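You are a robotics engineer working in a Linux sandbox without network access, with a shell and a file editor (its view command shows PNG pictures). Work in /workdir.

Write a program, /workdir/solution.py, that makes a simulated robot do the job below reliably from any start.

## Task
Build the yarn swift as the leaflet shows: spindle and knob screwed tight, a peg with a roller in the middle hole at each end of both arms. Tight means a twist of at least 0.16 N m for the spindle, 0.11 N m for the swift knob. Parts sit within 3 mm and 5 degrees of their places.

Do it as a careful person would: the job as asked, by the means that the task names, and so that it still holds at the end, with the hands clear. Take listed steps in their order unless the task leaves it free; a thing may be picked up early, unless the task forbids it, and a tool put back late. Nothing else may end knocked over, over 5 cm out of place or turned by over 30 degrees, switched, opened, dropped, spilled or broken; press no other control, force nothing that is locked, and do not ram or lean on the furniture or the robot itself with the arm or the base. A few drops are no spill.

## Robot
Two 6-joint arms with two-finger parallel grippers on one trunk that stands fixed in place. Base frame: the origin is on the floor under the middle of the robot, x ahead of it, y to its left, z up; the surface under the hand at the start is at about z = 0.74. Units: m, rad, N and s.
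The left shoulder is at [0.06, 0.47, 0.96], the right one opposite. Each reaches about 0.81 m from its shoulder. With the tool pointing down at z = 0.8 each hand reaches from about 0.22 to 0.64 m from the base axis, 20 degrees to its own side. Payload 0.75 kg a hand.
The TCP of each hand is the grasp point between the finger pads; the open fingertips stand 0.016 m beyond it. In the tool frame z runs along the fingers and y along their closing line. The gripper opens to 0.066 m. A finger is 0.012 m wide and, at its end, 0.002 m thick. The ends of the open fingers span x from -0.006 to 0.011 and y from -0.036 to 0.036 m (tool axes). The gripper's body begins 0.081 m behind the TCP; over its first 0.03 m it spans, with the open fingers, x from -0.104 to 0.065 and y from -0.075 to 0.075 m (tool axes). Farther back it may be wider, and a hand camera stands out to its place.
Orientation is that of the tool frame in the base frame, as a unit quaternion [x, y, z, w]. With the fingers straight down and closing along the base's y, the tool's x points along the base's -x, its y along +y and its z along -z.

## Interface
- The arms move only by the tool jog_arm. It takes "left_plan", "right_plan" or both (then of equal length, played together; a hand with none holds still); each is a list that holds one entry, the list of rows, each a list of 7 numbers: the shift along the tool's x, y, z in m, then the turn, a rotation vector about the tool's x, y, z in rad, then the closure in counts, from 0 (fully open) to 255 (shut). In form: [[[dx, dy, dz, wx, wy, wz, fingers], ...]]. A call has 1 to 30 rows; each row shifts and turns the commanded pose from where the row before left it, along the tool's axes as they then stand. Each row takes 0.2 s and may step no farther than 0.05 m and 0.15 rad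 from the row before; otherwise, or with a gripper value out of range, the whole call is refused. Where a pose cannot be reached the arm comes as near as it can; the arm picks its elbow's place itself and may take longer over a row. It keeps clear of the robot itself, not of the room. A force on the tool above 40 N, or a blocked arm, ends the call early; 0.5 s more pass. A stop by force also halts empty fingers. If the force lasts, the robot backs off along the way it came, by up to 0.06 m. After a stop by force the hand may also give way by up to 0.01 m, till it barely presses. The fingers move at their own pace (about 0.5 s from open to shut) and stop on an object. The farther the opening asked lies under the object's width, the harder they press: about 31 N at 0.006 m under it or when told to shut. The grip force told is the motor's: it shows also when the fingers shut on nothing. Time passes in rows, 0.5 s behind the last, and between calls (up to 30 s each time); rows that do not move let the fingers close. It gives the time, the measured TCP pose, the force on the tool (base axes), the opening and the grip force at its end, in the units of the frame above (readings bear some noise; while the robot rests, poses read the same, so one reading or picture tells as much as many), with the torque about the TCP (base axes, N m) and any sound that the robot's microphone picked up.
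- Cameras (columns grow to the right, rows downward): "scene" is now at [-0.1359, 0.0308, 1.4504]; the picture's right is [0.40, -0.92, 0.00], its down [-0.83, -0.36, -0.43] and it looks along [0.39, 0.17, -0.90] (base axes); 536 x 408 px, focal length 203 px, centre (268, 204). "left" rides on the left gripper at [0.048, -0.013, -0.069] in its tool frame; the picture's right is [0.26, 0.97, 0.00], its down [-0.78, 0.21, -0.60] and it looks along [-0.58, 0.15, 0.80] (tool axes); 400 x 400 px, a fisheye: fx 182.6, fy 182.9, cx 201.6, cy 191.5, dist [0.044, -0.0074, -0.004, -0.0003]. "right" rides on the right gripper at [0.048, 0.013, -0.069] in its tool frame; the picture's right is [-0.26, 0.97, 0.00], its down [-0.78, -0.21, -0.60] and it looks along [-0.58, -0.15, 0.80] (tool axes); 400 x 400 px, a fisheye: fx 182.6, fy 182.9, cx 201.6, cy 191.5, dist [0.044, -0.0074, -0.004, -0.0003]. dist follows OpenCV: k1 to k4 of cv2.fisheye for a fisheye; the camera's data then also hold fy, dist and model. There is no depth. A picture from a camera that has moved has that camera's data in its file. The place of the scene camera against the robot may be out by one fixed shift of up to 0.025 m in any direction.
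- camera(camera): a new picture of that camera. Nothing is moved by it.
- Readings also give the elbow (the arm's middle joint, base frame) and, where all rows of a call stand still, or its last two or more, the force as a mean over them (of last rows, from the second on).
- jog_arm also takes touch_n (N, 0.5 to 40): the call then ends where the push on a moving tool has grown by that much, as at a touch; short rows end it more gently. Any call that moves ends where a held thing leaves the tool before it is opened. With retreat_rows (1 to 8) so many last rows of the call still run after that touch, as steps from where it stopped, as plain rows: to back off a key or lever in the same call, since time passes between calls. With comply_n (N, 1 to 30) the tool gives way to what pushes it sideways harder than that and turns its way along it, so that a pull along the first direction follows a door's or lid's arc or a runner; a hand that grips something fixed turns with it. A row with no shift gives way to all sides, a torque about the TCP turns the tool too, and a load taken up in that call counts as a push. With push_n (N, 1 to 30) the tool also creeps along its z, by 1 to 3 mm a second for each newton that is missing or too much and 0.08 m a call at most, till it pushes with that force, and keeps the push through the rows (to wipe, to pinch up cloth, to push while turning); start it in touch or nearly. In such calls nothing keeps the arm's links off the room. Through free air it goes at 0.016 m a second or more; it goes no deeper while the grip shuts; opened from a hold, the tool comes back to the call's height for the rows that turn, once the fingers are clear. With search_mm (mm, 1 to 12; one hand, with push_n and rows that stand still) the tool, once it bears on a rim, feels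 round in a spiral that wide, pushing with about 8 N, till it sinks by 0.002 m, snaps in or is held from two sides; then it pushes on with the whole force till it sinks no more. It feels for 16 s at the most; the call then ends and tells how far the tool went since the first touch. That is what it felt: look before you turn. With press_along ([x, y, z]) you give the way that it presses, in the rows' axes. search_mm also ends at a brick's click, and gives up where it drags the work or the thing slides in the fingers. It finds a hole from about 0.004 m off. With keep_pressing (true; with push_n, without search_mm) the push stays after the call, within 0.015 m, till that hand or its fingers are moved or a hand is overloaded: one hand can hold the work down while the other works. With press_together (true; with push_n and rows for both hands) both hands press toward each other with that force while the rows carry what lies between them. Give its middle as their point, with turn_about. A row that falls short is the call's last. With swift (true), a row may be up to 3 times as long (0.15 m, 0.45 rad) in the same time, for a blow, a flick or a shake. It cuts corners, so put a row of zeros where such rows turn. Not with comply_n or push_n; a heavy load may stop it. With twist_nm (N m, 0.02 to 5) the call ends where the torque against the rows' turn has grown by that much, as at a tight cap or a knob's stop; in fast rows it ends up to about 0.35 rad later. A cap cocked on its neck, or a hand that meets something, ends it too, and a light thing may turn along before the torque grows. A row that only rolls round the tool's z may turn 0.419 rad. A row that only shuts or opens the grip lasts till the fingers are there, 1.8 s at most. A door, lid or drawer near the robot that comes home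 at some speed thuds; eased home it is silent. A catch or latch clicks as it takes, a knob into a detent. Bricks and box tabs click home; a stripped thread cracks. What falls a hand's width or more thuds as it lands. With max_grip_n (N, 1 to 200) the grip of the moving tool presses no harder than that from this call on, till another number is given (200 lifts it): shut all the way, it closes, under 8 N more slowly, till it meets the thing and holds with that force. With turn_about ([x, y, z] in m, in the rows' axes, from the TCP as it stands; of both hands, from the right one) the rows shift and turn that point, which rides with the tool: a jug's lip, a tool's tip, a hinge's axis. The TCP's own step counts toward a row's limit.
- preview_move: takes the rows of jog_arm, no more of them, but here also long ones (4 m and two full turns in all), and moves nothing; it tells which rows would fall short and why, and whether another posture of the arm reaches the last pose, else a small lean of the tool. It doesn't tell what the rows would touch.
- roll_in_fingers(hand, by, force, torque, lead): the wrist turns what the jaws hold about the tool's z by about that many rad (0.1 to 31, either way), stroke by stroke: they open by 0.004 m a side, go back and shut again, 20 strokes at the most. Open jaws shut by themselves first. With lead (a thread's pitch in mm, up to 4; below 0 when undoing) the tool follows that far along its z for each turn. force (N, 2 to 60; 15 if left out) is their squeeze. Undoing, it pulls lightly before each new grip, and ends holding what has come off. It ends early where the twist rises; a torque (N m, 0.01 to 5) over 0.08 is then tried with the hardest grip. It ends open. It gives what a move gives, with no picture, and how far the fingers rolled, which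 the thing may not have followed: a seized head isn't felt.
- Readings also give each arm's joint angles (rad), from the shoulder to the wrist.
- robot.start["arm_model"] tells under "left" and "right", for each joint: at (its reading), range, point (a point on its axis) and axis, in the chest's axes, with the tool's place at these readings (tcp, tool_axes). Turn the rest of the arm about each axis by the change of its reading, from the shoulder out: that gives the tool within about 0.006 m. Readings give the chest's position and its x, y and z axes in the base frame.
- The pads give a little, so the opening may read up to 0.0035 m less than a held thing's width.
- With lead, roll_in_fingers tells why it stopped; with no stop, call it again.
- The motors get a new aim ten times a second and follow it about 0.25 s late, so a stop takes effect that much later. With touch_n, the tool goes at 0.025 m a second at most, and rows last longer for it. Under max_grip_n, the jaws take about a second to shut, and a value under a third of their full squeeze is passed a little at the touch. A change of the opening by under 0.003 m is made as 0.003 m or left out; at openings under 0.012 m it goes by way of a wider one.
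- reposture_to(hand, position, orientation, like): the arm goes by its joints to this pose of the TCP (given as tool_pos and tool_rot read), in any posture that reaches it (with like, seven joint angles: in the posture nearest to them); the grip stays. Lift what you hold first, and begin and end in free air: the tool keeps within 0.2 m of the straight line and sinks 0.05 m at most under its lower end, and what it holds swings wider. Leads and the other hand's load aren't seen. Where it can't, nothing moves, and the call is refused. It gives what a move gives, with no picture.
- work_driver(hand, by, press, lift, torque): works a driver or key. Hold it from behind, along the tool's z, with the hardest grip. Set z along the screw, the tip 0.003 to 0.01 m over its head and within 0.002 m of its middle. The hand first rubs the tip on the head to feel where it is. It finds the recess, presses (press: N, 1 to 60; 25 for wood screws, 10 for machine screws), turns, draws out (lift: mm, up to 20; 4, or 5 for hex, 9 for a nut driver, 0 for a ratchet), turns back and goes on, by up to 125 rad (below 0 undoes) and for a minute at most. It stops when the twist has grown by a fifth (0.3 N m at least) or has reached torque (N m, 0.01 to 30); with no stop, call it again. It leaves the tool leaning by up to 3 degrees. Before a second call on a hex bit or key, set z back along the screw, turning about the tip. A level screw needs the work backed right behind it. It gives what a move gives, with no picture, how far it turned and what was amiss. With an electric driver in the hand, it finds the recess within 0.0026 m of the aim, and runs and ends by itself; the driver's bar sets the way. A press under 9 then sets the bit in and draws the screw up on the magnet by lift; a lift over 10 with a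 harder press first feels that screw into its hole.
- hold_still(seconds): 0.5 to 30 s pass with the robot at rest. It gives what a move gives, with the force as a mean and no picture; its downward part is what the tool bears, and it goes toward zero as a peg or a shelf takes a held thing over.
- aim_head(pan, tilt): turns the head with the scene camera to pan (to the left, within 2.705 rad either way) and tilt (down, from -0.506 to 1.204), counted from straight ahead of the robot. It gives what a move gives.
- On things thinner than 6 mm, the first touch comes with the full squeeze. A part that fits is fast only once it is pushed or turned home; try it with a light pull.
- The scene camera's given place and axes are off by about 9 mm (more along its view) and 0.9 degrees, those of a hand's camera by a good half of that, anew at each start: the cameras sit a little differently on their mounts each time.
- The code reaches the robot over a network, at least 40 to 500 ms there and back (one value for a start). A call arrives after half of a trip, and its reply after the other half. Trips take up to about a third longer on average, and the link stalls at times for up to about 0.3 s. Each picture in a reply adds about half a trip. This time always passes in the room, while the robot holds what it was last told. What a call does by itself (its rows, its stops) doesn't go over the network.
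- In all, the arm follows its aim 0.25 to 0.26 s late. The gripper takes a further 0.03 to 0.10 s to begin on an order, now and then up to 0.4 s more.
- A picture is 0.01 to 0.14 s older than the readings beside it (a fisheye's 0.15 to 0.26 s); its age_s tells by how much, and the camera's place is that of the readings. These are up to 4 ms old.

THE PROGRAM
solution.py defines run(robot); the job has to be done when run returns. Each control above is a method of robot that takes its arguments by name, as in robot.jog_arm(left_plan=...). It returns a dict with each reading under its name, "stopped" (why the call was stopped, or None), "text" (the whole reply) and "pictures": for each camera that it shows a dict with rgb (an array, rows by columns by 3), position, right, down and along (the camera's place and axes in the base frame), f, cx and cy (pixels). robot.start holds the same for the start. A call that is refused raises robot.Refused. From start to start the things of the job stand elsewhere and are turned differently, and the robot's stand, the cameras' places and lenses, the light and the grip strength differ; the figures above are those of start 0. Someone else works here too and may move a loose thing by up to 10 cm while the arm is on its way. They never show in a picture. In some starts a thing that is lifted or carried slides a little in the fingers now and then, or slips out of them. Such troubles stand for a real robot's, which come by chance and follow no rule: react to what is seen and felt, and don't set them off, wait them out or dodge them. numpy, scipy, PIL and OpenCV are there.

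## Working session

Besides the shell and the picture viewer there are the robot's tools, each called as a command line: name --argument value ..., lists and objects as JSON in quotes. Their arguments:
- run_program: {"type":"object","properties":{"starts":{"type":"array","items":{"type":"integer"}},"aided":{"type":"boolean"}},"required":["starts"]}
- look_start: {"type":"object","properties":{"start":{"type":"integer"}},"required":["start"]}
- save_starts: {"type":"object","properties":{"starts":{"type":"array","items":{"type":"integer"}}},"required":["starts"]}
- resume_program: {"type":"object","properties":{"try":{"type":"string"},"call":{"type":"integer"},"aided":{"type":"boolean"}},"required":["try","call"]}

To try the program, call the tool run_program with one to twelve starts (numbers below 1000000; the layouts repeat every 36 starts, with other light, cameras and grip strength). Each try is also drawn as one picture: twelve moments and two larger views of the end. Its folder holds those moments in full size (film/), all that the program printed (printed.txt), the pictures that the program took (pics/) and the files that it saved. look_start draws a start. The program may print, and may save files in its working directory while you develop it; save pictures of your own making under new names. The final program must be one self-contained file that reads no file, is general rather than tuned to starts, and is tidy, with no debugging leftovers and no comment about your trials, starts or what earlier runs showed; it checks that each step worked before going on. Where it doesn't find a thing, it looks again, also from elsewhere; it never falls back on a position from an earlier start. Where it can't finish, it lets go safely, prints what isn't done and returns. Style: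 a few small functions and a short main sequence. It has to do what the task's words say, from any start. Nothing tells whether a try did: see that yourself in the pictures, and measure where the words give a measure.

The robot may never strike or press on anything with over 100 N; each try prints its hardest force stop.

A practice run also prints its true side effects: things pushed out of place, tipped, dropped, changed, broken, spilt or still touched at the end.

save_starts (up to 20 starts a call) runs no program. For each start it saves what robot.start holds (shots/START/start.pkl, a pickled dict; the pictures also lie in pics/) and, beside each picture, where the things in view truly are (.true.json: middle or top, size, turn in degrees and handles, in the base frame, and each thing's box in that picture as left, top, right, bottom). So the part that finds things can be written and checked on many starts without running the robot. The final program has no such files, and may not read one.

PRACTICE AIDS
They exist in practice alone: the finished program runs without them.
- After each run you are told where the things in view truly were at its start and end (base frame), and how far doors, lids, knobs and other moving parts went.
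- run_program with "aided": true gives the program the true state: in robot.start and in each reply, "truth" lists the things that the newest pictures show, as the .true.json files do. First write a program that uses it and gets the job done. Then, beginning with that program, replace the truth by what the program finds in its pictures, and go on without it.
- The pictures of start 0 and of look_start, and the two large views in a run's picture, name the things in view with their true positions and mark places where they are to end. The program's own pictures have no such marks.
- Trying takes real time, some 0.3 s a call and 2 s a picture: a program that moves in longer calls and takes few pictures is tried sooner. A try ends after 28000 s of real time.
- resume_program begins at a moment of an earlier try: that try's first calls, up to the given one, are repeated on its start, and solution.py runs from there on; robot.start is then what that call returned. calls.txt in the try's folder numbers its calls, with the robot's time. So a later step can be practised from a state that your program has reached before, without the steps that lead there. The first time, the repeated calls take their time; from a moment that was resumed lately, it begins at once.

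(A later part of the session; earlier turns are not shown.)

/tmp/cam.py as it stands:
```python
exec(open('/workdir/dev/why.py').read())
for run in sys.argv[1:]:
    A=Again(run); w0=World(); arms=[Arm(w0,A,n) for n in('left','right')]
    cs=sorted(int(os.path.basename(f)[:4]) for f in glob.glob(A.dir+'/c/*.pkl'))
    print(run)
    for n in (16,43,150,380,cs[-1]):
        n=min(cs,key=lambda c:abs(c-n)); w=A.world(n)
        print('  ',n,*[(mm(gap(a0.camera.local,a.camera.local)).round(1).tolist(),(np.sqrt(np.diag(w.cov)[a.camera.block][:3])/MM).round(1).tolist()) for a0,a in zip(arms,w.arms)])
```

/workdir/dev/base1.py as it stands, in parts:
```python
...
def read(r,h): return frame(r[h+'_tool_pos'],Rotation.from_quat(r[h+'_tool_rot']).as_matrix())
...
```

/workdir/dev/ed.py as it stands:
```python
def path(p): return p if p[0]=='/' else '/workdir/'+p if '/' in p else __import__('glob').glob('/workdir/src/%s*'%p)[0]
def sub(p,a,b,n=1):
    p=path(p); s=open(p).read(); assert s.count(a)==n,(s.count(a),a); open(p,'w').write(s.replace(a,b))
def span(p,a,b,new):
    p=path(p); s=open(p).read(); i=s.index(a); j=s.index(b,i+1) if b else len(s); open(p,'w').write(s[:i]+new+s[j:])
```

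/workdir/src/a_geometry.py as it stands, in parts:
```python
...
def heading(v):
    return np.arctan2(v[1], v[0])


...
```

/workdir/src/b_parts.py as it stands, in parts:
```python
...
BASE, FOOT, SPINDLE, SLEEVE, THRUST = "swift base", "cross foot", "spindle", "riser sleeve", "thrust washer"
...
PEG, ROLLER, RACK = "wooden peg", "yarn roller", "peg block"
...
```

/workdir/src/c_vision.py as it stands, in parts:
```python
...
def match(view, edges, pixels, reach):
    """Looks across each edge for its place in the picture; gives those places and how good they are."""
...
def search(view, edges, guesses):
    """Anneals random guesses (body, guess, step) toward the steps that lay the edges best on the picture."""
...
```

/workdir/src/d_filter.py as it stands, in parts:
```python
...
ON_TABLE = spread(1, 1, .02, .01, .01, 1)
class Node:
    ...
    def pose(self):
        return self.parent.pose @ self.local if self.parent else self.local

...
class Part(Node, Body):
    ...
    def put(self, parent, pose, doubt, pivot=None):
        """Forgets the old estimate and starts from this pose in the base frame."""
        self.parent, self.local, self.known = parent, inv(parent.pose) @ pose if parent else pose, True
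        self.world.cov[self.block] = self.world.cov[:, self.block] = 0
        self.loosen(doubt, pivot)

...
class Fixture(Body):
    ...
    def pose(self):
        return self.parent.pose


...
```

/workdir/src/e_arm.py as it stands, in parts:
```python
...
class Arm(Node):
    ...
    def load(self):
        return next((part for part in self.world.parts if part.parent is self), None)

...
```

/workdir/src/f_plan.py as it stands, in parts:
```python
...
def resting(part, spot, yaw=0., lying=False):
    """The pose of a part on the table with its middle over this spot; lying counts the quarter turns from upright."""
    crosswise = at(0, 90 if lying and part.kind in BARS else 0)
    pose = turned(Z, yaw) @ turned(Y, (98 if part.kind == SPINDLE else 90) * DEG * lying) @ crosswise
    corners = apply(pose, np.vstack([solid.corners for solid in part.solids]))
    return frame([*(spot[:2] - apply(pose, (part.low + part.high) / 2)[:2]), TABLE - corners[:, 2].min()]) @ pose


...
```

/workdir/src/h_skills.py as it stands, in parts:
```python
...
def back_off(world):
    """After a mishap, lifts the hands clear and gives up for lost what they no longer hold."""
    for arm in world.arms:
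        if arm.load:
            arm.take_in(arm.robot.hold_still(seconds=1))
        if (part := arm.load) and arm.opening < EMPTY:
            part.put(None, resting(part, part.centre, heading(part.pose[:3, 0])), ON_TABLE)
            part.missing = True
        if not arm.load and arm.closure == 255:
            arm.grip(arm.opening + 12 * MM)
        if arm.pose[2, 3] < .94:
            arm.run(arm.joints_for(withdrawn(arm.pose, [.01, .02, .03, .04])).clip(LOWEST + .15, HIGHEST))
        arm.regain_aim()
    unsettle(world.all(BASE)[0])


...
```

```bash
cd /workdir && for d in runs/061_*; do echo "== $d"; grep -E "TROUBLE|DROPPED|FAILED|FINISHED|TRIAL|DRAG|RECOVERED|RETRY" $d/log.txt | cut -c1-170; done
```

```text
== runs/061_start2083
[45 97] TRIAL 0 red arm
[63 124] DROPPED red arm 6 10 [424. 688. 869.] ([0.396, 0.815, 0.75], 140.0, 0)
[96 165] RECOVERED red arm ([0.398, 0.833, 0.75], 144.0, 0)
[96 165] TRIAL 1 pale arm
[113 192] DROPPED pale arm 26 26 [369. 424. 871.] ([0.384, 0.447, 0.763], -3.0, 4)
[125 217] TROUBLE the pale arm is not where it was thought to be
[135 244] TROUBLE the pale arm is not where it was thought to be
[145 272] TROUBLE the pale arm is not where it was thought to be
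[154 298] TROUBLE the pale arm is not where it was thought to be
[163 325] TROUBLE the pale arm is not where it was thought to be
[171 345] TROUBLE the pale arm is not where it was thought to be
[171 345] TRIAL FAILED pale arm too much trouble
[174 349] TRIAL 2 cross foot
[191 371] DROPPED cross foot 8 10 [521. 747. 868.] ([0.524, 0.645, 0.75], -169.0, 0)
[224 410] RECOVERED cross foot ([0.511, 0.557, 0.75], -170.0, 0)
[224 410] TRIAL 3 red arm
[244 439] DROPPED rolled red arm 0.045 [368. 697. 864.] ([0.429, 0.633, 0.754], -134.0, 90)
[321 576] RECOVERED red arm ([0.395, 0.833, 0.75], 144.0, 0)
[321 576] TRIAL 4 pale arm
[324 584] TRIAL FAILED pale arm the pale arm is not where it was thought to be
[327 588] TRIAL 5 swift base
[345 615] DROPPED rolled swift base 0.036 [347. 646. 854.] ([0.369, 0.619, 0.75], 51.0, 0)
[365 645] TROUBLE the swift base cannot be put in place as it is held
[367 648] TROUBLE the swift base cannot be put in place as it is held
[369 651] TROUBLE the swift base cannot be put in place as it is held
[394 683] TROUBLE stopped in row 6 (left hand): the held thing left the tool; the commanded pose is now the measured one
[394 683] TRIAL FAILED swift base too much trouble
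[400 689] TRIAL 6 cross foot
[420 716] DROPPED rolled cross foot 0.045 [405. 577. 863.] ([0.393, 0.55, 0.754], -175.0, 90)
[432 738] TROUBLE the cross foot is not where it was thought to be
[484 806] RECOVERED cross foot ([0.516, 0.554, 0.75], -168.0, 0)
[487 809] FINISHED real 827
== runs/061_start4034
[63 155] DROPPED spindle 7 27 [506. 167. 805.] ([0.484, 0.149, 0.751], 83.0, 98)
[63 155] TROUBLE the spindle has slipped out
[73 177] TROUBLE the spindle is not where it was thought to be
[80 191] TROUBLE the spindle is not where it was thought to be
[87 207] TROUBLE the spindle is not where it was thought to be
[94 222] TROUBLE the spindle is not where it was thought to be
[101 238] TROUBLE the spindle is not where it was thought to be
[112 265] TROUBLE the spindle is not where it was thought to be
[121 294] TROUBLE the spindle is not where it was thought to be
[121 294] FAILED too much trouble
== runs/061_start4038
[139 242] DROPPED spindle 14 19 [471. 361. 815.] ([0.517, 0.299, 0.751], -121.0, 98)
[139 242] TROUBLE the spindle has slipped out
[1315 1990] DROPPED yarn roller 26 30 [301.  62. 953.] ([0.349, 0.012, 0.765], -101.0, 0)
[1315 1990] TROUBLE the yarn roller has slipped out
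[1484 2285] FINISHED real 3521
== runs/061_start4040
[66 140] DROPPED yarn roller 9 11 [291.  16. 799.] ([0.333, 0.062, 0.765], -90.0, 0)
[66 140] TROUBLE the yarn roller has slipped out
[78 161] TROUBLE the yarn roller is not where it was thought to be
[1260 2092] FINISHED real 3307
== runs/061_start4043
[1222 2005] FINISHED real 2945
== runs/061_start4047
[87 187] TROUBLE stopped in row 8 (left hand): the held thing left the tool; the commanded pose is now the measured one
[139 276] DROPPED spindle 14 21 [ 391. -243.  893.] ([0.411, -0.205, 0.751], -173.0, 98)
[139 276] TROUBLE the spindle has slipped out
[538 935] TROUBLE stopped in row 4 (left hand): the held thing left the tool; the commanded pose is now the measured one
[572 988] TROUBLE the red arm is not where it was thought to be
[576 995] DRAG red arm [390.6 149.1 754. ] [0. 1. 0.] 0 0.0
[576 995] FAILED no hand can get the red arm to its place
== runs/061_start4049
[62 136] DROPPED yarn roller 6 7 [251.  14. 800.] ([0.3, -0.03, 0.765], -122.0, 0)
[62 136] TROUBLE the yarn roller has slipped out
[138 245] RETRY cross foot
[171 299] DROPPED spindle 13 23 [319. 129. 821.] ([0.35, 0.118, 0.76], 141.0, 80)
[171 299] TROUBLE the spindle has slipped out
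[194 336] TROUBLE the spindle slides in the fingers
[212 363] TROUBLE the spindle slides in the fingers
[464 752] DROPPED thrust washer 5 10 [367. -40. 826.] ([0.389, -0.128, 0.744], 7.0, 0)
[464 752] TROUBLE the thrust washer has slipped out
[535 859] TROUBLE stopped in row 1 (left hand): the held thing left the tool; the commanded pose is now the measured one
[1370 2304] FINISHED real 3197
== runs/061_start4053
[381 669] DROPPED thrust washer 11 11 [405. 191. 886.] ([0.312, 0.136, 0.744], 15.0, 0)
[381 669] TROUBLE the thrust washer has slipped out
[876 1512] DROPPED wooden peg 10 11 [318.  68. 906.] ([0.379, 0.034, 0.745], -95.0, 90)
[876 1512] TROUBLE the wooden peg has slipped out
[1318 2376] FINISHED real 3346
== runs/061_start4056
[119 274] DROPPED peg block 12 14 [ 422. -365.  805.] None
[119 274] TROUBLE the peg block has slipped out
[929 1762] DROPPED wooden peg 9 10 [377.  -4. 901.] ([0.412, -0.032, 0.745], 38.0, 90)
[929 1762] TROUBLE the wooden peg has slipped out
[1047 1971] DROPPED yarn roller 18 21 [ 339. -206.  797.] ([0.319, -0.221, 0.755], -153.0, 90)
[1047 1971] TROUBLE the yarn roller has slipped out
[1090 2056] TROUBLE stopped in row 5 (right hand): the held thing left the tool; the commanded pose is now the measured one
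[1273 2426] DROPPED wooden peg 28 43 [340. -53. 884.] ([0.276, -0.043, 0.745], -129.0, 90)
[1273 2426] TROUBLE the wooden peg has slipped out
[1653 3169] FINISHED real 3994
== runs/061_start4058
[62 132] DROPPED yarn roller 7 16 [535. 218. 808.] ([0.533, 0.078, 0.755], -127.0, 90)
[62 132] TROUBLE the yarn roller has slipped out
[159 291] RETRY cross foot
[170 305] RETRY cross foot
[1005 1652] DROPPED wooden peg 12 12 [334. -17. 901.] ([0.531, -0.085, 0.786], -90.0, 0)
[1005 1652] TROUBLE the wooden peg has slipped out
[1097 1818] DROPPED yarn roller 11 16 [412. -72. 908.] ([0.395, -0.054, 0.765], -83.0, 0)
[1097 1818] TROUBLE the yarn roller has slipped out
[1310 2172] DROPPED yarn roller 8 18 [404. -25. 905.] ([0.41, -0.038, 0.765], -90.0, 0)
[1310 2172] TROUBLE the yarn roller has slipped out
[1361 2254] FINISHED real 3226
== runs/061_start4059
[485 837] TROUBLE the top washer is not where it was thought to be
[982 1688] DROPPED yarn roller 15 17 [343.  18. 951.] ([0.412, 0.036, 0.755], -30.0, 90)
[982 1688] TROUBLE the yarn roller has slipped out
[1093 1894] DROPPED yarn roller 7 13 [418. -68. 875.] ([0.387, -0.168, 0.765], -73.0, 0)
[1093 1894] TROUBLE the yarn roller has slipped out
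[1259 2173] FINISHED real 3036
== runs/061_start4061
[85 170] DROPPED spindle 9 16 [454. 336. 802.] ([0.482, 0.24, 0.751], 165.0, 98)
[85 170] TROUBLE the spindle has slipped out
[775 1320] DROPPED wooden peg 6 11 [471.  38. 883.] ([0.473, 0.11, 0.745], -33.0, 90)
[775 1320] TROUBLE the wooden peg has slipped out
[880 1511] DROPPED wooden peg 9 12 [407.  26. 899.] ([0.463, 0.008, 0.745], -83.0, 90)
[880 1511] TROUBLE the wooden peg has slipped out
[1085 1926] DROPPED yarn roller 5 10 [244.   0. 878.] ([0.263, -0.007, 0.765], -81.0, 0)
[1085 1926] TROUBLE the yarn roller has slipped out
[1165 2085] DROPPED yarn roller 15 16 [345.  53. 953.] ([0.298, 0.085, 0.755], -12.0, 90)
[1165 2085] TROUBLE the yarn roller has slipped out
[1348 2400] FINISHED real 3264
```

```bash
cd /workdir && cat dev/l dev/m.py; H=60 W=230 dev/l 061 4034 45 82 "wobble"
```

```text
#!/bin/bash
# l run start from to [grep -v pattern]
d=/workdir/runs/$(printf %03d $1)_start$2; awk -v a=$3 -v b=$4 '{n=substr($1,2)+0} n>=a&&n<=b' $d/log.txt | grep -v "wobble\|None stops so far\|reposture_to\|hold_still\|${5:-SEEN\|approach\|SPOT\|VOTES}" | sed 's/  */ /g; s/\[ /[/g' | cut -c1-${W:-200} | head -${H:-50}
import cv2,numpy as np,sys
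ims=[]
w=int(sys.argv[2])
for a in sys.argv[3:]:
    s,n,x,y,h=a.split(':'); x,y,h=int(x),int(y),int(h)
    d='/tmp/re' if s=='re' else 'runs/%03d_start%s'%(int(s.split('_')[0]),s.split('_')[1])
    im=cv2.imread('%s/o/%04d.jpg'%(d,int(n)))[3*(y-h):3*(y+h),3*(x-h):3*(x+h)]
    im=cv2.resize(im,(w,w),interpolation=cv2.INTER_CUBIC); cv2.putText(im,s+' '+n,(4,18),0,.6,(0,255,255),2); ims.append(im)
c=int(sys.argv[1])
while len(ims)%c: ims.append(ims[0]*0)
import time; name='view/m%d.png'%(time.time()%1e5); print(name)
cv2.imwrite(name,np.vstack([np.hstack(ims[i:i+c]) for i in range(0,len(ims),c)]))awk: fatal: cannot open file `/workdir/runs/049_start4034/log.txt' for reading: No such file or directory
```

```bash
cd /workdir && H=70 W=230 dev/l 61 4034 45 88 "VOTES"
```

```text
[45 113] CHECKPOINT after survey
[45 113] STEP lay_cross real 224
[45 113] SITE 0.34 [400. 107.7 740. -0. -0. -155. ]
[45 113] ASIDE spindle 1004.154 48 4.542
[45 113] route spindle 1.052 stop 0 left pitch -78.0 width 28.0
[50 135] SEEN base:235/0.98 spindle:63/0.68 washer:55/0.99 block:178/0.96 roller:133/0.90 roller:30/0.93
[51 138] approach [0.2 0.8 0.7 -0.1 0.1 -0.1]
[52 140] approach [0.4 -0.1 -2.4 0.3 -0.2 0.1]
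[53 140] SEEN base:232/0.99 spindle:118/0.79 block:166/0.97 roller:94/0.82
[54 142] at grasp [-0.1 -0.8 7.2]
[55 143] at grasp [0.2 -0.9 4.5]
[56 144] at grasp [0.9 -0.2 0.9]
[57 146] GRIP spindle 26.8
[59 148] SEEN base:169/1.00 spindle:113/1.09 block:157/0.99 roller:67/0.86
[63 155] DROPPED spindle 7 27 [506. 167. 805.] ([0.484, 0.149, 0.751], 83.0, 98)
[63 155] TROUBLE the spindle has slipped out
[66 160] MISSING ['spindle']
[70 169] SEEN base:69/0.95 foot:210/0.91 pale:110/0.99 red:51/0.98 spindle:29/0.55 sleeve:60/0.97 block:17/1.00
[70 169] route spindle 5.606 stop 3 left pitch -55.0 width 28.0
[73 177] SEEN foot:46/1.00 pale:96/0.91 red:61/0.82 spindle:148/0.24 sleeve:96/0.93
[73 177] SEEN foot:46/1.00 pale:96/0.89 red:61/0.75 spindle:150/0.28 sleeve:98/0.93
[73 177] SEEN foot:46/1.00 pale:94/0.96 red:62/0.75 spindle:144/0.19 sleeve:99/0.94
[73 177] NOT SEEN spindle 143.929 [0.0, 0.0, 0.0]
[73 177] TROUBLE the spindle is not where it was thought to be
[74 179] MISSING ['spindle']
[77 183] SEEN base:79/0.98 foot:209/0.96 pale:100/1.00 red:48/0.94 spindle:31/0.50 sleeve:62/0.99 block:41/1.00
[77 183] route spindle 5.611 stop 3 left pitch -55.0 width 28.0
[80 191] SEEN foot:48/0.99 pale:98/0.88 red:63/0.74 spindle:148/0.24 sleeve:96/0.93
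[80 191] SEEN foot:47/1.00 pale:94/0.96 red:66/0.79 spindle:147/0.22 sleeve:97/0.94
[80 191] SEEN foot:47/1.00 pale:96/0.90 red:65/0.79 spindle:146/0.18 sleeve:96/0.94
[80 191] NOT SEEN spindle 146.023 [0.0, 0.0, 0.0]
[80 191] TROUBLE the spindle is not where it was thought to be
[81 194] MISSING ['spindle']
[84 198] SEEN base:78/1.00 foot:205/0.90 pale:94/0.99 red:49/0.95 spindle:30/0.65 sleeve:61/0.94 washer:9/1.00 block:42/1.00
[84 198] route spindle 5.833 stop 6 left pitch 45.0 width 28.0
[87 207] SEEN base:226/1.00 foot:46/0.37 spindle:65/0.27 sleeve:79/0.97 thrust:28/0.97 washer:46/1.00 roller:103/0.93 block:107/1.00 roller:64/0.94 roller:89/0.93 roller:13/1.00
[87 207] SEEN base:227/1.00 foot:46/0.37 spindle:74/0.29 sleeve:80/0.98 thrust:28/0.98 washer:47/1.00 roller:103/0.93 block:107/1.00 roller:64/0.96 roller:87/0.92 roller:15/0.85
[87 207] SEEN base:225/1.00 foot:46/0.37 spindle:72/0.19 sleeve:79/1.00 thrust:29/0.99 washer:45/1.00 roller:103/0.91 block:106/1.00 roller:66/0.96 roller:90/0.89 roller:14/0.97
[87 207] NOT SEEN spindle 72.161 [0.0, 0.0, 0.0]
[87 207] TROUBLE the spindle is not where it was thought to be
[88 210] MISSING ['spindle']
```

```bash
cd /workdir && cat src/d_*.py; python3 dev/m.py 3 450 61_4034:70:200:165:165 61_4034:73:200:165:165 61_4034:77:200:165:165 61_4034:84:200:165:165 61_4034:87:200:165:165 61_4034:91:200:165:165
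```

```text
# ---------------------------------------------------------------- the filter

ON_TABLE = spread(1, 1, .02, .01, .01, 1)


class Node:
    """A pose, relative to a parent, that the filter estimates."""

    def __init__(self, world, parent, local, doubt):
        self.world, self.parent, self.local = world, parent, local
        self.block = slice(len(world.cov), len(world.cov) + len(doubt))
        world.cov = np.pad(world.cov, (0, len(doubt)))
        world.cov[self.block, self.block] = np.diag(doubt ** 2)
        world.nodes.append(self)

    @property
    def pose(self):
        return self.parent.pose @ self.local if self.parent else self.local

    def corrected(self, local, step):
        return nudge(local, step)

    def lever(self):
        """The step of this pose, about the origin, for a change of each of the filter's numbers."""
        lever = self.parent.lever() if self.parent else np.zeros((6, len(self.world.cov)))
        lever[:, self.block] = about(self.pose[:3, 3], self.parent.pose[:3, :3] if self.parent else np.eye(3))
        return lever


class Part(Node, Body):
    """A thing on the table (no parent), in a hand or in the swift."""

    def __init__(self, world, kind):
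        Node.__init__(self, world, None, np.eye(4), ON_TABLE)
        Body.__init__(self, SHAPES[kind])
        self.kind, self.known, self.missing, self.loose, self.handled = kind, False, True, False, False
        self.seat, self.shown, self.found, self.votes, self.mishaps = None, 0., 0., 0., 0

    @property
    def centre(self):
        return apply(self.pose, (self.low + self.high) / 2)

    def put(self, parent, pose, doubt, pivot=None):
        """Forgets the old estimate and starts from this pose in the base frame."""
        self.parent, self.local, self.known = parent, inv(parent.pose) @ pose if parent else pose, True
        self.world.cov[self.block] = self.world.cov[:, self.block] = 0
        self.loosen(doubt, pivot)

    def build_in(self, height):
        """Takes the part to be centred and level on its parent from now on."""
        local = frame(height * Z) @ turned(Z, heading(self.local[:3, 0]))
        self.put(self.parent, self.parent.pose @ local, spread(.2, .2, .1, .1, .1, 1.5))
        self.built_in = True

    def loosen(self, doubt, pivot=None):
        """Allows for a shift of this size, and a turn about the pivot, in the parent's axes."""
        lever = np.eye(6) if pivot is None else about(pivot - self.local[:3, 3])
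        self.world.cov[self.block, self.block] += lever * doubt ** 2 @ lever.T
        self.loose = True

    def tie_to(self, camera):
        """Makes a place that was read off a picture share the errors of that camera."""
        lever, sight = inv(about(self.pose[:3, 3])) @ camera.lever(), self.centre - camera.pose[:3, 3]
        lever[:3] -= np.outer(sight / sight[2], lever[2])
        lever[3:5] = 0
        mixing = np.eye(len(self.world.cov))
        mixing[self.block] += lever
        self.world.cov = mixing @ self.world.cov @ mixing.T

    def turn_round(self):
        """Counts a symmetric part's ends the other way round."""
        self.local = self.local @ turned(Z, np.pi)
        for child in self.world.parts:
            if child.parent is self:
                child.local = turned(Z, np.pi) @ child.local

    def lineage(self):
        """This part and those that carry it, down to the one on the table or in a hand."""
        return [self] + (self.parent.lineage() if isinstance(self.parent, Part) else [])

    def family(self):
        return [self] + [part for child in self.world.parts if child.parent is self for part in child.family()]


class Fixture(Body):
    """Solids that ride on a hand."""

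    def __init__(self, arm, solids):
        super().__init__(solids)
        self.parent, self.lever = arm, arm.lever

    @property
    def pose(self):
        return self.parent.pose


class World:
    """All estimated poses and their covariance."""

    def __init__(self):
        self.nodes, self.cov, self.random = [], np.zeros((0, 0)), np.random.default_rng(0)
        self.parts = [Part(self, kind) for kind in [*SHAPES, *[PEG, ROLLER] * 3]]
        self.arms, self.bare, self.backdrop, self.table = [], 0, TABLE, np.ones(GRID, bool)

    def known(self, but=()):
        return [part for part in self.parts if part.known and part not in but]

    def all(self, kind):
        return [part for part in self.parts if part.kind == kind]

    def is_table(self, points):
        column, row = np.moveaxis(cells(points), -1, 0)
        return self.table[row, column]

    def memory(self):
        return self.cov.copy(), [vars(node).copy() for node in self.nodes]

    def recall(self, memory):
        self.cov = memory[0].copy()
        for node, state in zip(self.nodes, memory[1]):
            vars(node).update(state)

    def fit(self, view, bodies, needed=.35):
        """Corrects the estimate by the outlines of these bodies; gives those that the picture confirms."""
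        before, others = [node.local for node in self.nodes], self.known(but=bodies)
        levers = np.array([body.lever() for body in bodies]) - view.camera.lever()
        change, trusted = np.zeros(len(self.cov)), np.ones(len(bodies), bool)

        def residuals():
            poses = np.array([body.pose for body in bodies])[edges["owner"]]
            edges["point"] = np.einsum("nij,nj->ni", poses[:, :3, :3], edges["local"]) + poses[:, :3, 3]
            pixels, slope = slopes(view, edges)
            return ((places - pixels) * edges["normal"]).sum(1), slope

        def solve(slack):
            miss, slope = residuals()
            weight = good * edges["weight"] * edges["sure"] / (1 + (miss / slack) ** 2) / .8 ** 2
            information, pull = np.zeros_like(self.cov), np.zeros_like(change)
            for number in np.flatnonzero(trusted):
                own = edges["owner"] == number
                weighed = levers[number].T @ (slope[own].T * weight[own])
                information += weighed @ slope[own] @ levers[number]
                pull += weighed @ miss[own]
            cov = np.linalg.solve(np.eye(len(change)) + self.cov @ information, self.cov)
            change[:] = cov @ (pull + information @ change)
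            for node, local in zip(self.nodes, before):
                node.local = node.corrected(local, change[node.block])
            return (cov + cov.T) / 2

        edges = outline(view, bodies, others)
        for body in bodies:
            body.shown = body.found = 0.0
        if len(edges) < 8:
            return []
        values, vectors = np.linalg.eigh(self.cov)
        draws = vectors * np.sqrt(values.clip(0)) @ self.random.standard_normal((len(values), 500))
        start = search(view, edges, 1.3 * (levers @ draws).swapaxes(1, 2))
        for reach in (4, 3, 2):
            if reach < 4 and len(again := outline(view, bodies, others)) >= 8:
                edges, start = again, again["pixel"]
            places, good = match(view, edges, start, reach)
            solve(99 if reach == 4 else reach / 3)
            solve(reach / 4)
        found = (abs(residuals()[0]) < 1) * (good / .6).clip(0, 1)
        for number, body in enumerate(bodies):
            own = edges["owner"] == number
            body.shown = edges["weight"][own] @ edges["sure"][own]
            body.found = share_found(body, edges[own], found[own])
            trusted[number] = body.shown > 8 and body.found > needed
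        self.cov = solve(.5)
        note(view, edges, found)  #dev
        return list(itertools.compress(bodies, trusted))

    def follow(self, view):
        """Fits the parts that should lie still, then one by one those that may have moved."""
        groups = {None: []}
        for part in sorted(self.known(), key=lambda part: len(part.lineage())):
            groups.setdefault(next((other for other in part.lineage() if other.loose), None), []).append(part)
        seen = [part for group in groups.values() if group for part in self.fit(view, group)]
        for part in seen:
            part.loosen(.08 * ON_TABLE)
            part.loose, part.missing = False, part.missing and part.handled and part.shown < 15
        for part in self.known(but=seen):
            plain = part.shown > 25 and norm(gap(view.camera.pose, part.pose)[:2]) < .25
            vouched = part.kind != RACK and any(member.found > .5 for member in part.family())
            part.missing |= plain and part.found < .25 and part.parent is None and not vouched
        return seen


view/m19100.png
```

View /workdir/view/m19100.png

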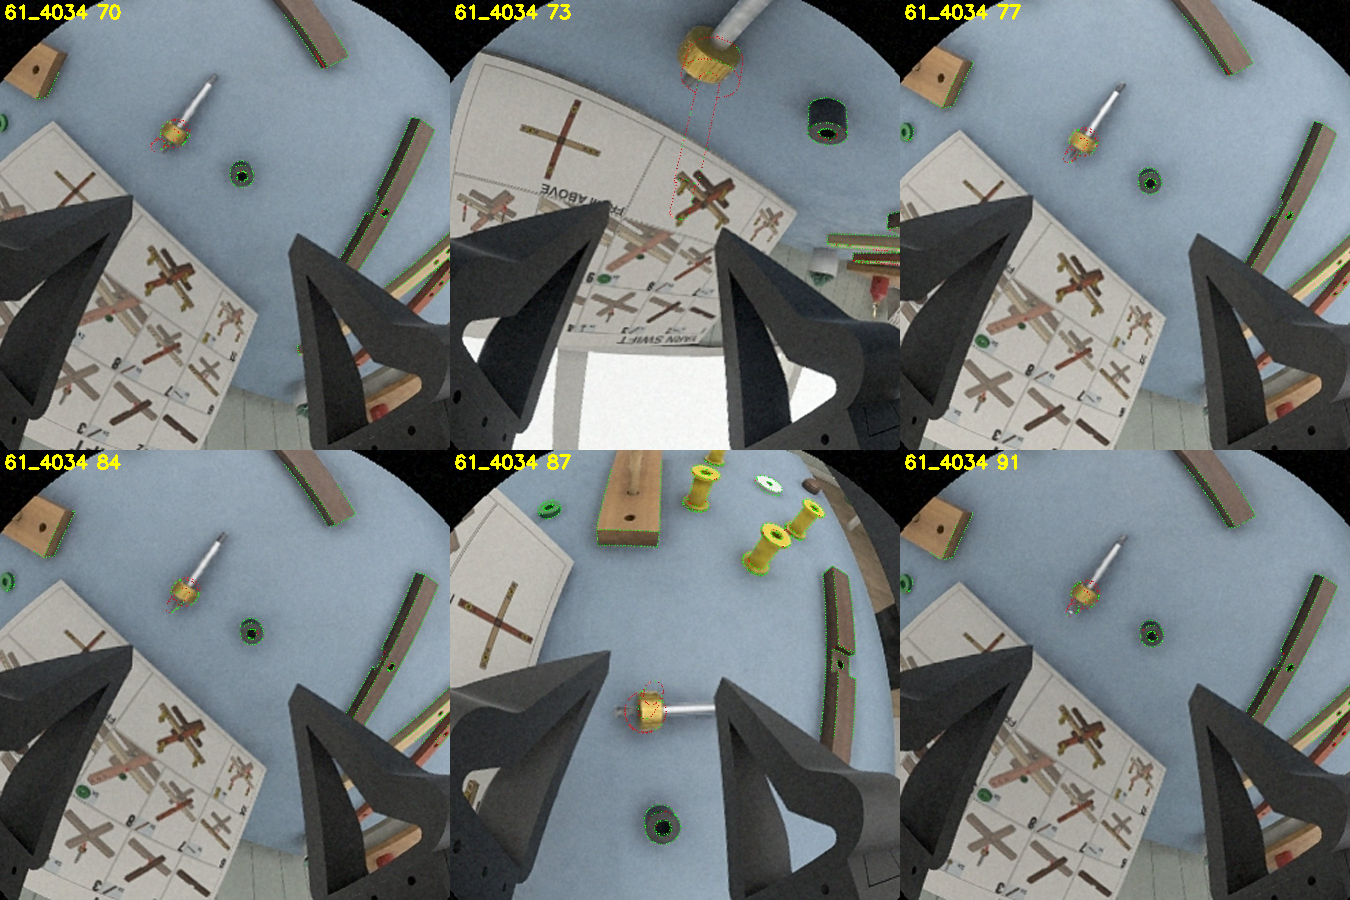

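```bash
cd /workdir && python3 - <<'E'
exec(open('dev/ed.py').read())
sub('d_',"""            part.loose, part.missing = False, part.missing and part.handled and part.shown < 15
""","""            doubtful = part.shown < 15 or part.found < .7 and not part.parent
            part.loose, part.missing = False, part.missing and part.handled and doubtful
""")
sub('h_',"""            part.put(None, resting(part, part.centre, heading(part.pose[:3, 0])), ON_TABLE)
            part.missing = True""","""            part.put(None, resting(part, part.centre, heading(part.pose[:3, 0]), part.kind in (SPINDLE, PEG)), ON_TABLE)
            part.missing = True""")
E
H=12 W=200 dev/l 61 4047 78 92;  H=70 W=200 dev/l 61 4047 512 576 "VOTES\|approach"
```

```text
[83 180] at grasp [0.4 1.4 8.9]
[84 182] at grasp [1. 0.9 3.9]
[85 182] at grasp [-0.1 -0.4 1.4]
[86 184] GRIP cross foot 27.2
[87 187] CALL jog_arm {} stopped in row 8 (left hand): the held thing left the tool; the commanded pose is now the measured one 
[87 187] TROUBLE stopped in row 8 (left hand): the held thing left the tool; the commanded pose is now the measured one
[91 192] MISSING ['cross foot']
[513 895] SEEN foot:199/0.59 pale:297/0.90 spindle:10/1.36 thrust:9/1.00 knob:12/1.00
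[513 895] LINE UP [-0. 0.1 46.5] [-0. -0.2 -0.1]
[514 897] sink 0 37.473 [-0. -0. -0. 0.1 -0.2 -0.2] [0.1 -1.4 -0.8]
[515 898] sink 0 28.457 [-0.2 0.2 -0. 0.1 -0.2 -0.2] [0.9 -1.1 -0.5]
[516 899] sink 0 19.935 [-0.5 0.8 -0. 0. -0.2 -0.2] [-0.2 -1. 0.2]
[517 901] sink 0 10.711 [-0.4 0.4 -0. 0. -0.2 -0.2] [0.7 -0.9 -0.7]
[518 902] sink 0 1.989 [-0.4 0.5 -0. 0. -0.2 -0.2] [0.4 -0.8 1. ]
[519 904] sink 0 0.272 [-0.1 0.5 0. -0. -0.1 -0.1] [-3.5 4. 2.6]
[524 909] SEEN foot:207/0.63 pale:340/0.77 spindle:16/0.87 thrust:42/0.99 knob:23/0.97 block:22/1.00 roller:35/0.85 roller:67/0.95 roller:52/0.99
[524 909] PLACED pale arm [-0.1 -0.5 0.2 -0. -0.3 0.2]
[524 909] CHECKPOINT done pale arm
[524 909] route red arm 0.44 stop 0 left pitch -10.0 width 28.0
[528 920] SEEN red:295/0.88
[531 925] SEEN red:299/0.82
[532 927] at grasp [-3.3 -1.7 6.1]
[533 928] at grasp [0.9 -0.3 5.4]
[534 929] at grasp [1.4 0. 1.4]
[535 930] GRIP red arm 27.4
[537 933] SEEN red:260/0.87
[538 935] CALL jog_arm {} stopped in row 4 (left hand): the held thing left the tool; the commanded pose is now the measured one 
[538 935] TROUBLE stopped in row 4 (left hand): the held thing left the tool; the commanded pose is now the measured one
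[542 941] MISSING ['red arm']
[545 944] SEEN red:263/0.00
[545 944] SPOT red arm [0.61, 0.6, 0.58] 545.485 0.937 [579. 624. 750.] [0.98, 0.9] True
[545 944] route red arm 0.439 stop 0 left pitch -10.0 width 28.0
[548 950] SEEN red:293/0.89
[549 950] POSTURE 0.0 80.0 0.388 0.939
[549 950] POSTURE 0.0 84.0 0.386 0.939
[549 950] POSTURE 0.0 -100.0 0.358 0.939
[549 950] POSTURE 0.0 -96.0 0.376 0.939
[552 956] SEEN red:304/0.76
[553 958] at grasp [1.2 0.5 9.3]
[554 959] at grasp [-0.1 0.3 4.3]
[555 960] at grasp [-0.5 0.4 -0.7]
[556 961] GRIP red arm 27.4
[558 964] SEEN red:256/0.87
[561 974] SEEN base:183/0.92 pale:316/0.97 red:230/0.79 block:64/1.00
[561 974] LINE UP [-1.7 -1.2 75.6] [0.2 0.6 -0.7]
[563 976] SEEN base:142/0.61 pale:335/0.98 red:231/0.81 block:46/1.00
[563 976] LINE UP [-1.3 -0.7 52.3] [-0.1 0.4 -0.3]
[565 979] SEEN base:113/0.67 pale:330/0.98 red:232/0.80 block:41/1.00
[565 979] LINE UP [-0.2 -0.1 47.1] [-0. 0.1 0.2]
[566 981] sink 0 37.094 [0.8 2. -0. 0.6 0. -0.1] [0.4 0.6 0. ]
[567 983] sink 0 31.773 [2.3 1.5 0. 0.3 -0.3 0.1] [-0.5 1.6 6.2]
[568 984] sink 0 30.36 [3.1 0.9 0. -0.1 -0.5 0.4] [-1.4 2.4 7.8]
[572 988] SEEN base:224/0.88 pale:510/0.99 red:251/0.12 spindle:15/0.80 block:65/1.00
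[572 988] SEEN base:224/0.89 pale:609/0.89 red:250/0.17 spindle:15/1.15 block:65/1.00
[572 988] SEEN base:224/0.88 pale:727/0.89 red:244/0.21 spindle:15/0.95 block:65/1.00
[572 988] NOT SEEN red arm 243.66 [0.0, 0.0, 0.0]
[572 988] TROUBLE the red arm is not where it was thought to be
[573 991] MISSING ['red arm']
[576 995] SEEN base:110/0.91 pale:282/0.98 red:259/0.13 washer:36/0.97
[576 995] SPOT red arm [0.53, 0.51, 0.45] 166.345 0.842 [391. 149. 754.] [1.0, 0.72] True
[576 995] route red arm 1000.307 stop 0 left pitch 0.0 width 28.0
[576 995] route red arm 1000.307 stop 0 left pitch 0.0 width 28.0
[576 995] route red arm 1000.307 stop 0 left pitch 0.0 width 28.0
[576 995] route red arm 1000.307 stop 0 left pitch 0.0 width 28.0
[576 995] route red arm 1000.307 stop 0 left pitch 0.0 width 28.0
[576 995] route red arm 1000.329 stop 0 left pitch 0.0 width 28.0
[576 995] route red arm 1000.3 stop 0 left pitch 0.0 width 28.0
[576 995] route red arm 1000.093 stop 0 left pitch 10.0 width 28.0
[576 995] route red arm 1000.302 stop 0 left pitch 0.0 width 28.0
[576 995] route red arm 1000.016 stop 0 left pitch 0.0 width 28.0
[576 995] route red arm 1000.302 stop 0 left pitch 0.0 width 28.0
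[576 995] UNDER ARMS red arm [1000.3 1000.3 1000.1 1000.3 1000. 1000.3]
[576 995] DRAG red arm [390.6 149.1 754. ] [0. 1. 0.] 0 0.0
[576 995] FAILED no hand can get the red arm to its place
```

```bash
cd /workdir && H=14 W=260 dev/l 61 4049 526 540; H=14 W=260 dev/l 61 4056 1080 1094; grep -B3 "TROUBLE.*held thing left" runs/05[6-9]*/log.txt runs/060*/log.txt | grep -v wobble | cut -c1-170 | grep TROUBLE | wc -l
```

```text
[529 852] at grasp [-2.1 1.4 7.8]
[530 853] at grasp [1.3 0.9 4.1]
[531 854] at grasp [-0.2 -0.1 -0.3]
[532 855] GRIP pale arm 27.6
[534 857] SHIFTED pale arm 245.918 [0.0, 0.0, 0.47]
[535 859] CALL jog_arm {} stopped in row 1 (left hand): the held thing left the tool; the commanded pose is now the measured one 
[535 859] TROUBLE stopped in row 1 (left hand): the held thing left the tool; the commanded pose is now the measured one
[539 864] MISSING ['pale arm']
[1084 2047] at grasp [0.1 0.5 10.6]
[1085 2048] at grasp [0.9 -0.6 3.7]
[1086 2049] at grasp [-0.1 -1.4 0.1]
[1087 2051] GRIP wooden peg 8.8
[1090 2056] CALL jog_arm {} stopped in row 5 (right hand): the held thing left the tool; the commanded pose is now the measured one 
[1090 2056] TROUBLE stopped in row 5 (right hand): the held thing left the tool; the commanded pose is now the measured one
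[1094 2062] MISSING ['wooden peg']
3
```

```bash
cd /workdir && cat dev/tr.py | head -20; python3 - <<'E'
import pickle
f=open('/workdir/runs/061_start4047/log.pkl','rb'); L=[]
while 1:
    try: L.append(pickle.load(f))
    except EOFError: break
for n in range(558,len(L)):
    name,kw,r=L[n]
    t=[t for t in r.get('truth') or [] if t['name'] in('red arm','pale arm')]
    print(n,name,r.get('left_tool_pos'),r.get('left_contact_force'),r.get('left_grip_width'),[(x['centre'],x['yaw'],x['tilt']) for x in t] if name=='camera' else '')
E
f=$(python3 dev/m.py 3 450 61_4047:565:200:165:110 61_4047:572:200:165:110 61_4047:576:200:130:110); cp $f view/a1.png
```

```text
import sys,glob
sys.path.insert(0,'/workdir/dev')
from cam import readlog
# tr.py run first_call names...
d=glob.glob('/workdir/runs/'+sys.argv[1])[0]; n0=int(sys.argv[2]); last={}
for i,(name,kw,r) in enumerate(readlog(d)):
    for t in r.get('truth') or []:
        if any(k in t['name'] for k in sys.argv[3:]):
            v=(t['centre'],t['yaw'],t['tilt'])
            if v not in last.setdefault(t['name'],[])[-(8 if t['name'] in('wooden peg','yarn roller') else 1):]: last[t['name']].append(v); print(n0+i,round(r.get('t',0)),t['name'],*v)
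558 camera None None None [([0.419, 0.126, 0.814], -104.0, 0), ([0.569, 0.627, 0.78], -9.0, 0)]
559 jog_arm [0.4926, 0.3206, 0.8663] [-4.2, 1.0, -1.2] 0.0274 
560 jog_arm [0.4476, 0.1178, 0.9004] [-4.2, 3.8, -1.7] 0.0274 
561 camera None None None [([0.419, 0.126, 0.814], -104.0, 0), ([0.416, 0.125, 0.889], -14.0, 1)]
562 jog_arm [0.4487, 0.1196, 0.8771] [-1.6, 0.8, -0.5] 0.0274 
563 camera None None None [([0.419, 0.126, 0.814], -104.0, 0), ([0.417, 0.127, 0.866], -14.0, 0)]
564 jog_arm [0.45, 0.1208, 0.8716] [0.1, -1.6, 0.0] 0.0274 
565 camera None None None [([0.419, 0.126, 0.814], -104.0, 0), ([0.419, 0.127, 0.86], -14.0, 0)]
566 jog_arm [0.451, 0.1228, 0.8617] [0.4, 0.6, 0.0] 0.0274 
567 jog_arm [0.4526, 0.1223, 0.8564] [-0.5, 1.6, 6.2] 0.0274 
568 jog_arm [0.4534, 0.1218, 0.855] [-1.4, 2.4, 7.8] 0.0274 
569 jog_arm [0.4526, 0.1225, 0.8546] [-0.6, -0.1, 0.7] 0.0274 
570 jog_arm [0.4533, 0.1231, 0.8547] [-0.3, 0.3, 0.7] 0.0412 
571 jog_arm [0.4534, 0.124, 0.9097] [0.2, -0.1, -2.8] 0.0412 
572 camera None None None [([0.419, 0.126, 0.814], -104.0, 0), ([0.421, 0.13, 0.837], -14.0, 87)]
573 jog_arm [0.4525, 0.1252, 0.9486] [0.0, 0.4, -3.1] 0.0412 
574 jog_arm [0.3969, 0.1567, 0.9614] [3.2, -4.3, 0.6] 0.0412 
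575 jog_arm [0.3969, 0.1567, 0.9614] [-1.0, 1.3, -0.8] 0.0661 
576 camera None None None [([0.419, 0.126, 0.814], -104.0, 0), ([0.421, 0.13, 0.837], -14.0, 87)]
```

View /workdir/view/a1.png

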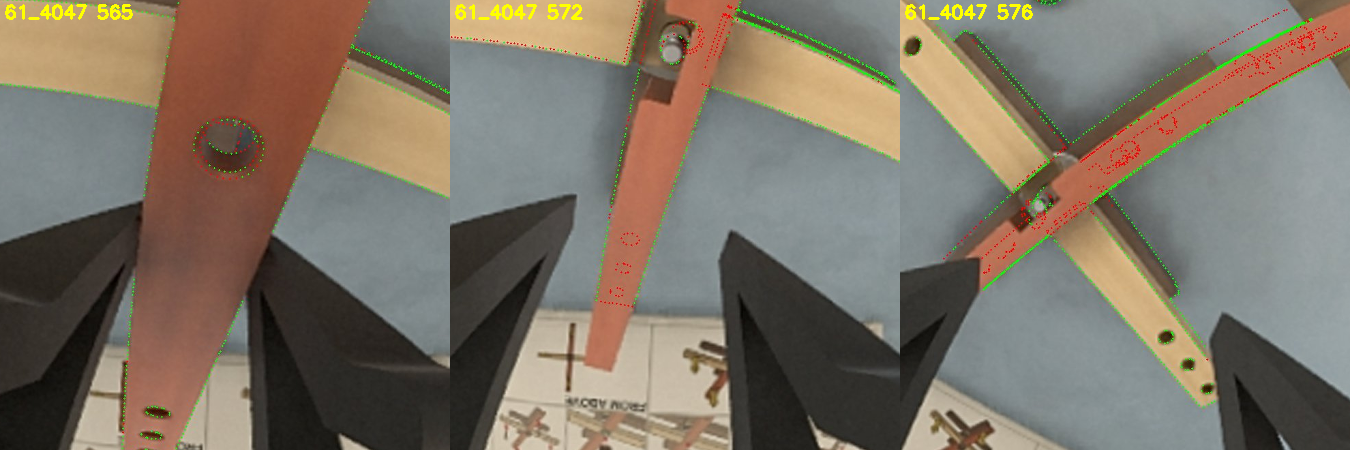

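```bash
cd /workdir && cat > dev/sinks2.py <<'E'
import re,glob,collections,numpy as np,sys
out=collections.defaultdict(list)
for f in sorted(sum([glob.glob('/workdir/runs/%s_*/log.txt'%r) for r in sys.argv[1:]],[])):
    cur=[]
    for l in open(f):
        if 'LINE UP' in l: cur=[]; lu=[float(x) for x in re.search(r'LINE UP \[([^\]]*)\]',l)[1].split()]
        m=re.match(r'\[(\d+) \d+\] sink (\d) (\S+) \[([^\]]*)\] \[([^\]]*)\]',l)
        if m: cur.append((int(m[1]),int(m[2]),float(m[3]),np.hypot(*map(float,m[4].split()[:2])),float(m[5].split()[2])))
        m=re.search(r'(PLACED|RETRY|NOT SEEN) ([a-z ]+?)( [\[\d]|$)',l.strip())
        if m and cur and lu[2]>14: out[m[2]].append((f[14:-8],m[1],cur,l.strip().split(m[2])[1])); cur=[]
for k,v in out.items():
    print('==',k,len(v),'first-step drift p50/p90/max',np.percentile([c[2][0][3] for c in v],[50,90,100]).round(1),'second',np.percentile([c[2][1][3] for c in v if len(c[2])>1] or [0],[50,90,100]).round(1))
    for f,what,cur,rest in v:
        if cur[-1][2]>4 or cur[-1][1] or what!='PLACED': print('  ',f,cur[0][0],what,' '.join('%s%.0f'%('*'*c[1],c[2]) for c in cur),re.sub(' +',' ',rest)[:40])
E
python3 dev/sinks2.py 052 056 058 060 061
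```

```text
== cross foot 23 first-step drift p50/p90/max [1.4 2.6 2.9] second [1.7 3.9 4.5]
   058_start3040 117 PLACED 3 *-1  [ 0.1 0.4 0.6 0.4 0.5 -0.4]
   060_start3616 166 PLACED 6 *-1  [ 0.4 0. 0.8 0.5 0.7 -0. ]
   060_start3631 180 PLACED 6 *1  [-0. 0.4 0. -0.4 0.8 -0. ]
== spindle 7 first-step drift p50/p90/max [1.2 2.  2.1] second [1.2 1.8 2.2]
== riser sleeve 22 first-step drift p50/p90/max [0.9 1.7 1.9] second [0.8 1.6 2.1]
   060_start3601 559 PLACED 64 55 54  [ 0.1 -0.1 4.2 0.1 0. -0.1]
   060_start3610 343 PLACED 65 55 54  [ 0.2 -0.1 4.1 0.2 0.2 -0.1]
== thrust washer 22 first-step drift p50/p90/max [1.  1.8 3. ] second [1.2 1.6 3.9]
   060_start3610 401 PLACED 45 36 36  [-0.4 0.4 2.1 -0.5 -1. 0.1]
   060_start3613 484 PLACED 44 36 35  [-0.8 0. 1.8 -0.6 -1.1 0.1]
   060_start3616 494 PLACED 47 38 36  [-0.4 -0.3 0.7 0. -0.3 0.6]
   060_start3628 594 PLACED 46 36 30 30  [-0.1 -0.1 0.4 -0.1 -0.8 0.3]
   060_start3634 532 PLACED 49 48 *39 36  [-0.4 0.1 1.7 -0. -1.2 0.1]
   061_start4038 405 PLACED 46 37 36  [-0.7 0.4 1.3 -0.6 -1.1 0.1]
   061_start4047 464 PLACED 44 36 35  [-0.1 0.6 0.3 -0.8 -0.8 -0. ]
   061_start4049 516 PLACED 45 36 35  [ 0. 0.3 1.1 -0.4 -1. 0. ]
   061_start4059 366 PLACED 45 36 36  [-0.4 0.1 2.3 -0.3 -1.1 0.2]
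   061_start4061 419 PLACED 47 39 35  [-0.4 -0.1 0.7 -0.1 -1. 0.2]
== pale arm 22 first-step drift p50/p90/max [0.7 1.5 1.6] second [1.  1.7 1.9]
   060_start3628 753 PLACED 36 29 23 21  [ 0.4 0.3 -0.1 -0.4 0.1 4.1]
   060_start3634 583 PLACED 38 29 28  [ 0.2 0.2 1.5 -0.2 -0.3 1.4]
   061_start4038 479 PLACED 37 29 25  [ 0. 0.6 0.8 -0.4 -0.6 -4.6]
   061_start4049 562 PLACED 38 29 26  [ 0.3 0. 0.8 -0.1 -0.1 -0.5]
   061_start4053 466 PLACED 38 28 26  [ 0.2 0. 0. -0.4 -0.1 0.5]
   061_start4061 469 PLACED 38 29 25  [ 0.3 -0.2 0.9 0. -0.2 4.1]
== red arm 21 first-step drift p50/p90/max [0.6 1.  2.2] second [0.7 1.4 2.7]
   060_start3607 580 PLACED 38 29 21 19  [ 0.2 0.3 1.1 -0.4 0.4 0.1]
   060_start3613 594 PLACED 37 28 20 15 7 6  [-0.1 -0.2 0.5 0.3 -0.1 -0.3]
   060_start3631 592 PLACED 38 28 18 11 7  [-0.1 0.3 0.4 -0.6 0.2 -0.8]
   061_start4047 566 NOT SEEN 37 32 30  243.66 [0.0, 0.0, 0.0]
   061_start4049 590 PLACED 37 29 20 18  [-0.1 -0.3 2. 0.1 -0.7 0. ]
== top washer 23 first-step drift p50/p90/max [0.9 1.8 5.7] second [0.7 1.8 4.6]
   060_start3610 587 PLACED 16 6 5  [ 0.3 0. -0.1 0. 0.4 0.1]
   060_start3628 816 PLACED 18 10 6 6  [ 0.3 -0.3 -0.9 0.1 0.1 0. ]
   061_start4049 618 PLACED 18 11 6 6  [ 0.2 0.1 -0.7 -0.1 -0.2 -0.2]
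   061_start4053 548 PLACED 17 7 6  [-0. 0.1 -0.9 0. -0. 0.1]
== yarn roller 64 first-step drift p50/p90/max [0.7 1.6 2.8] second [0.8 1.4 1.9]
```

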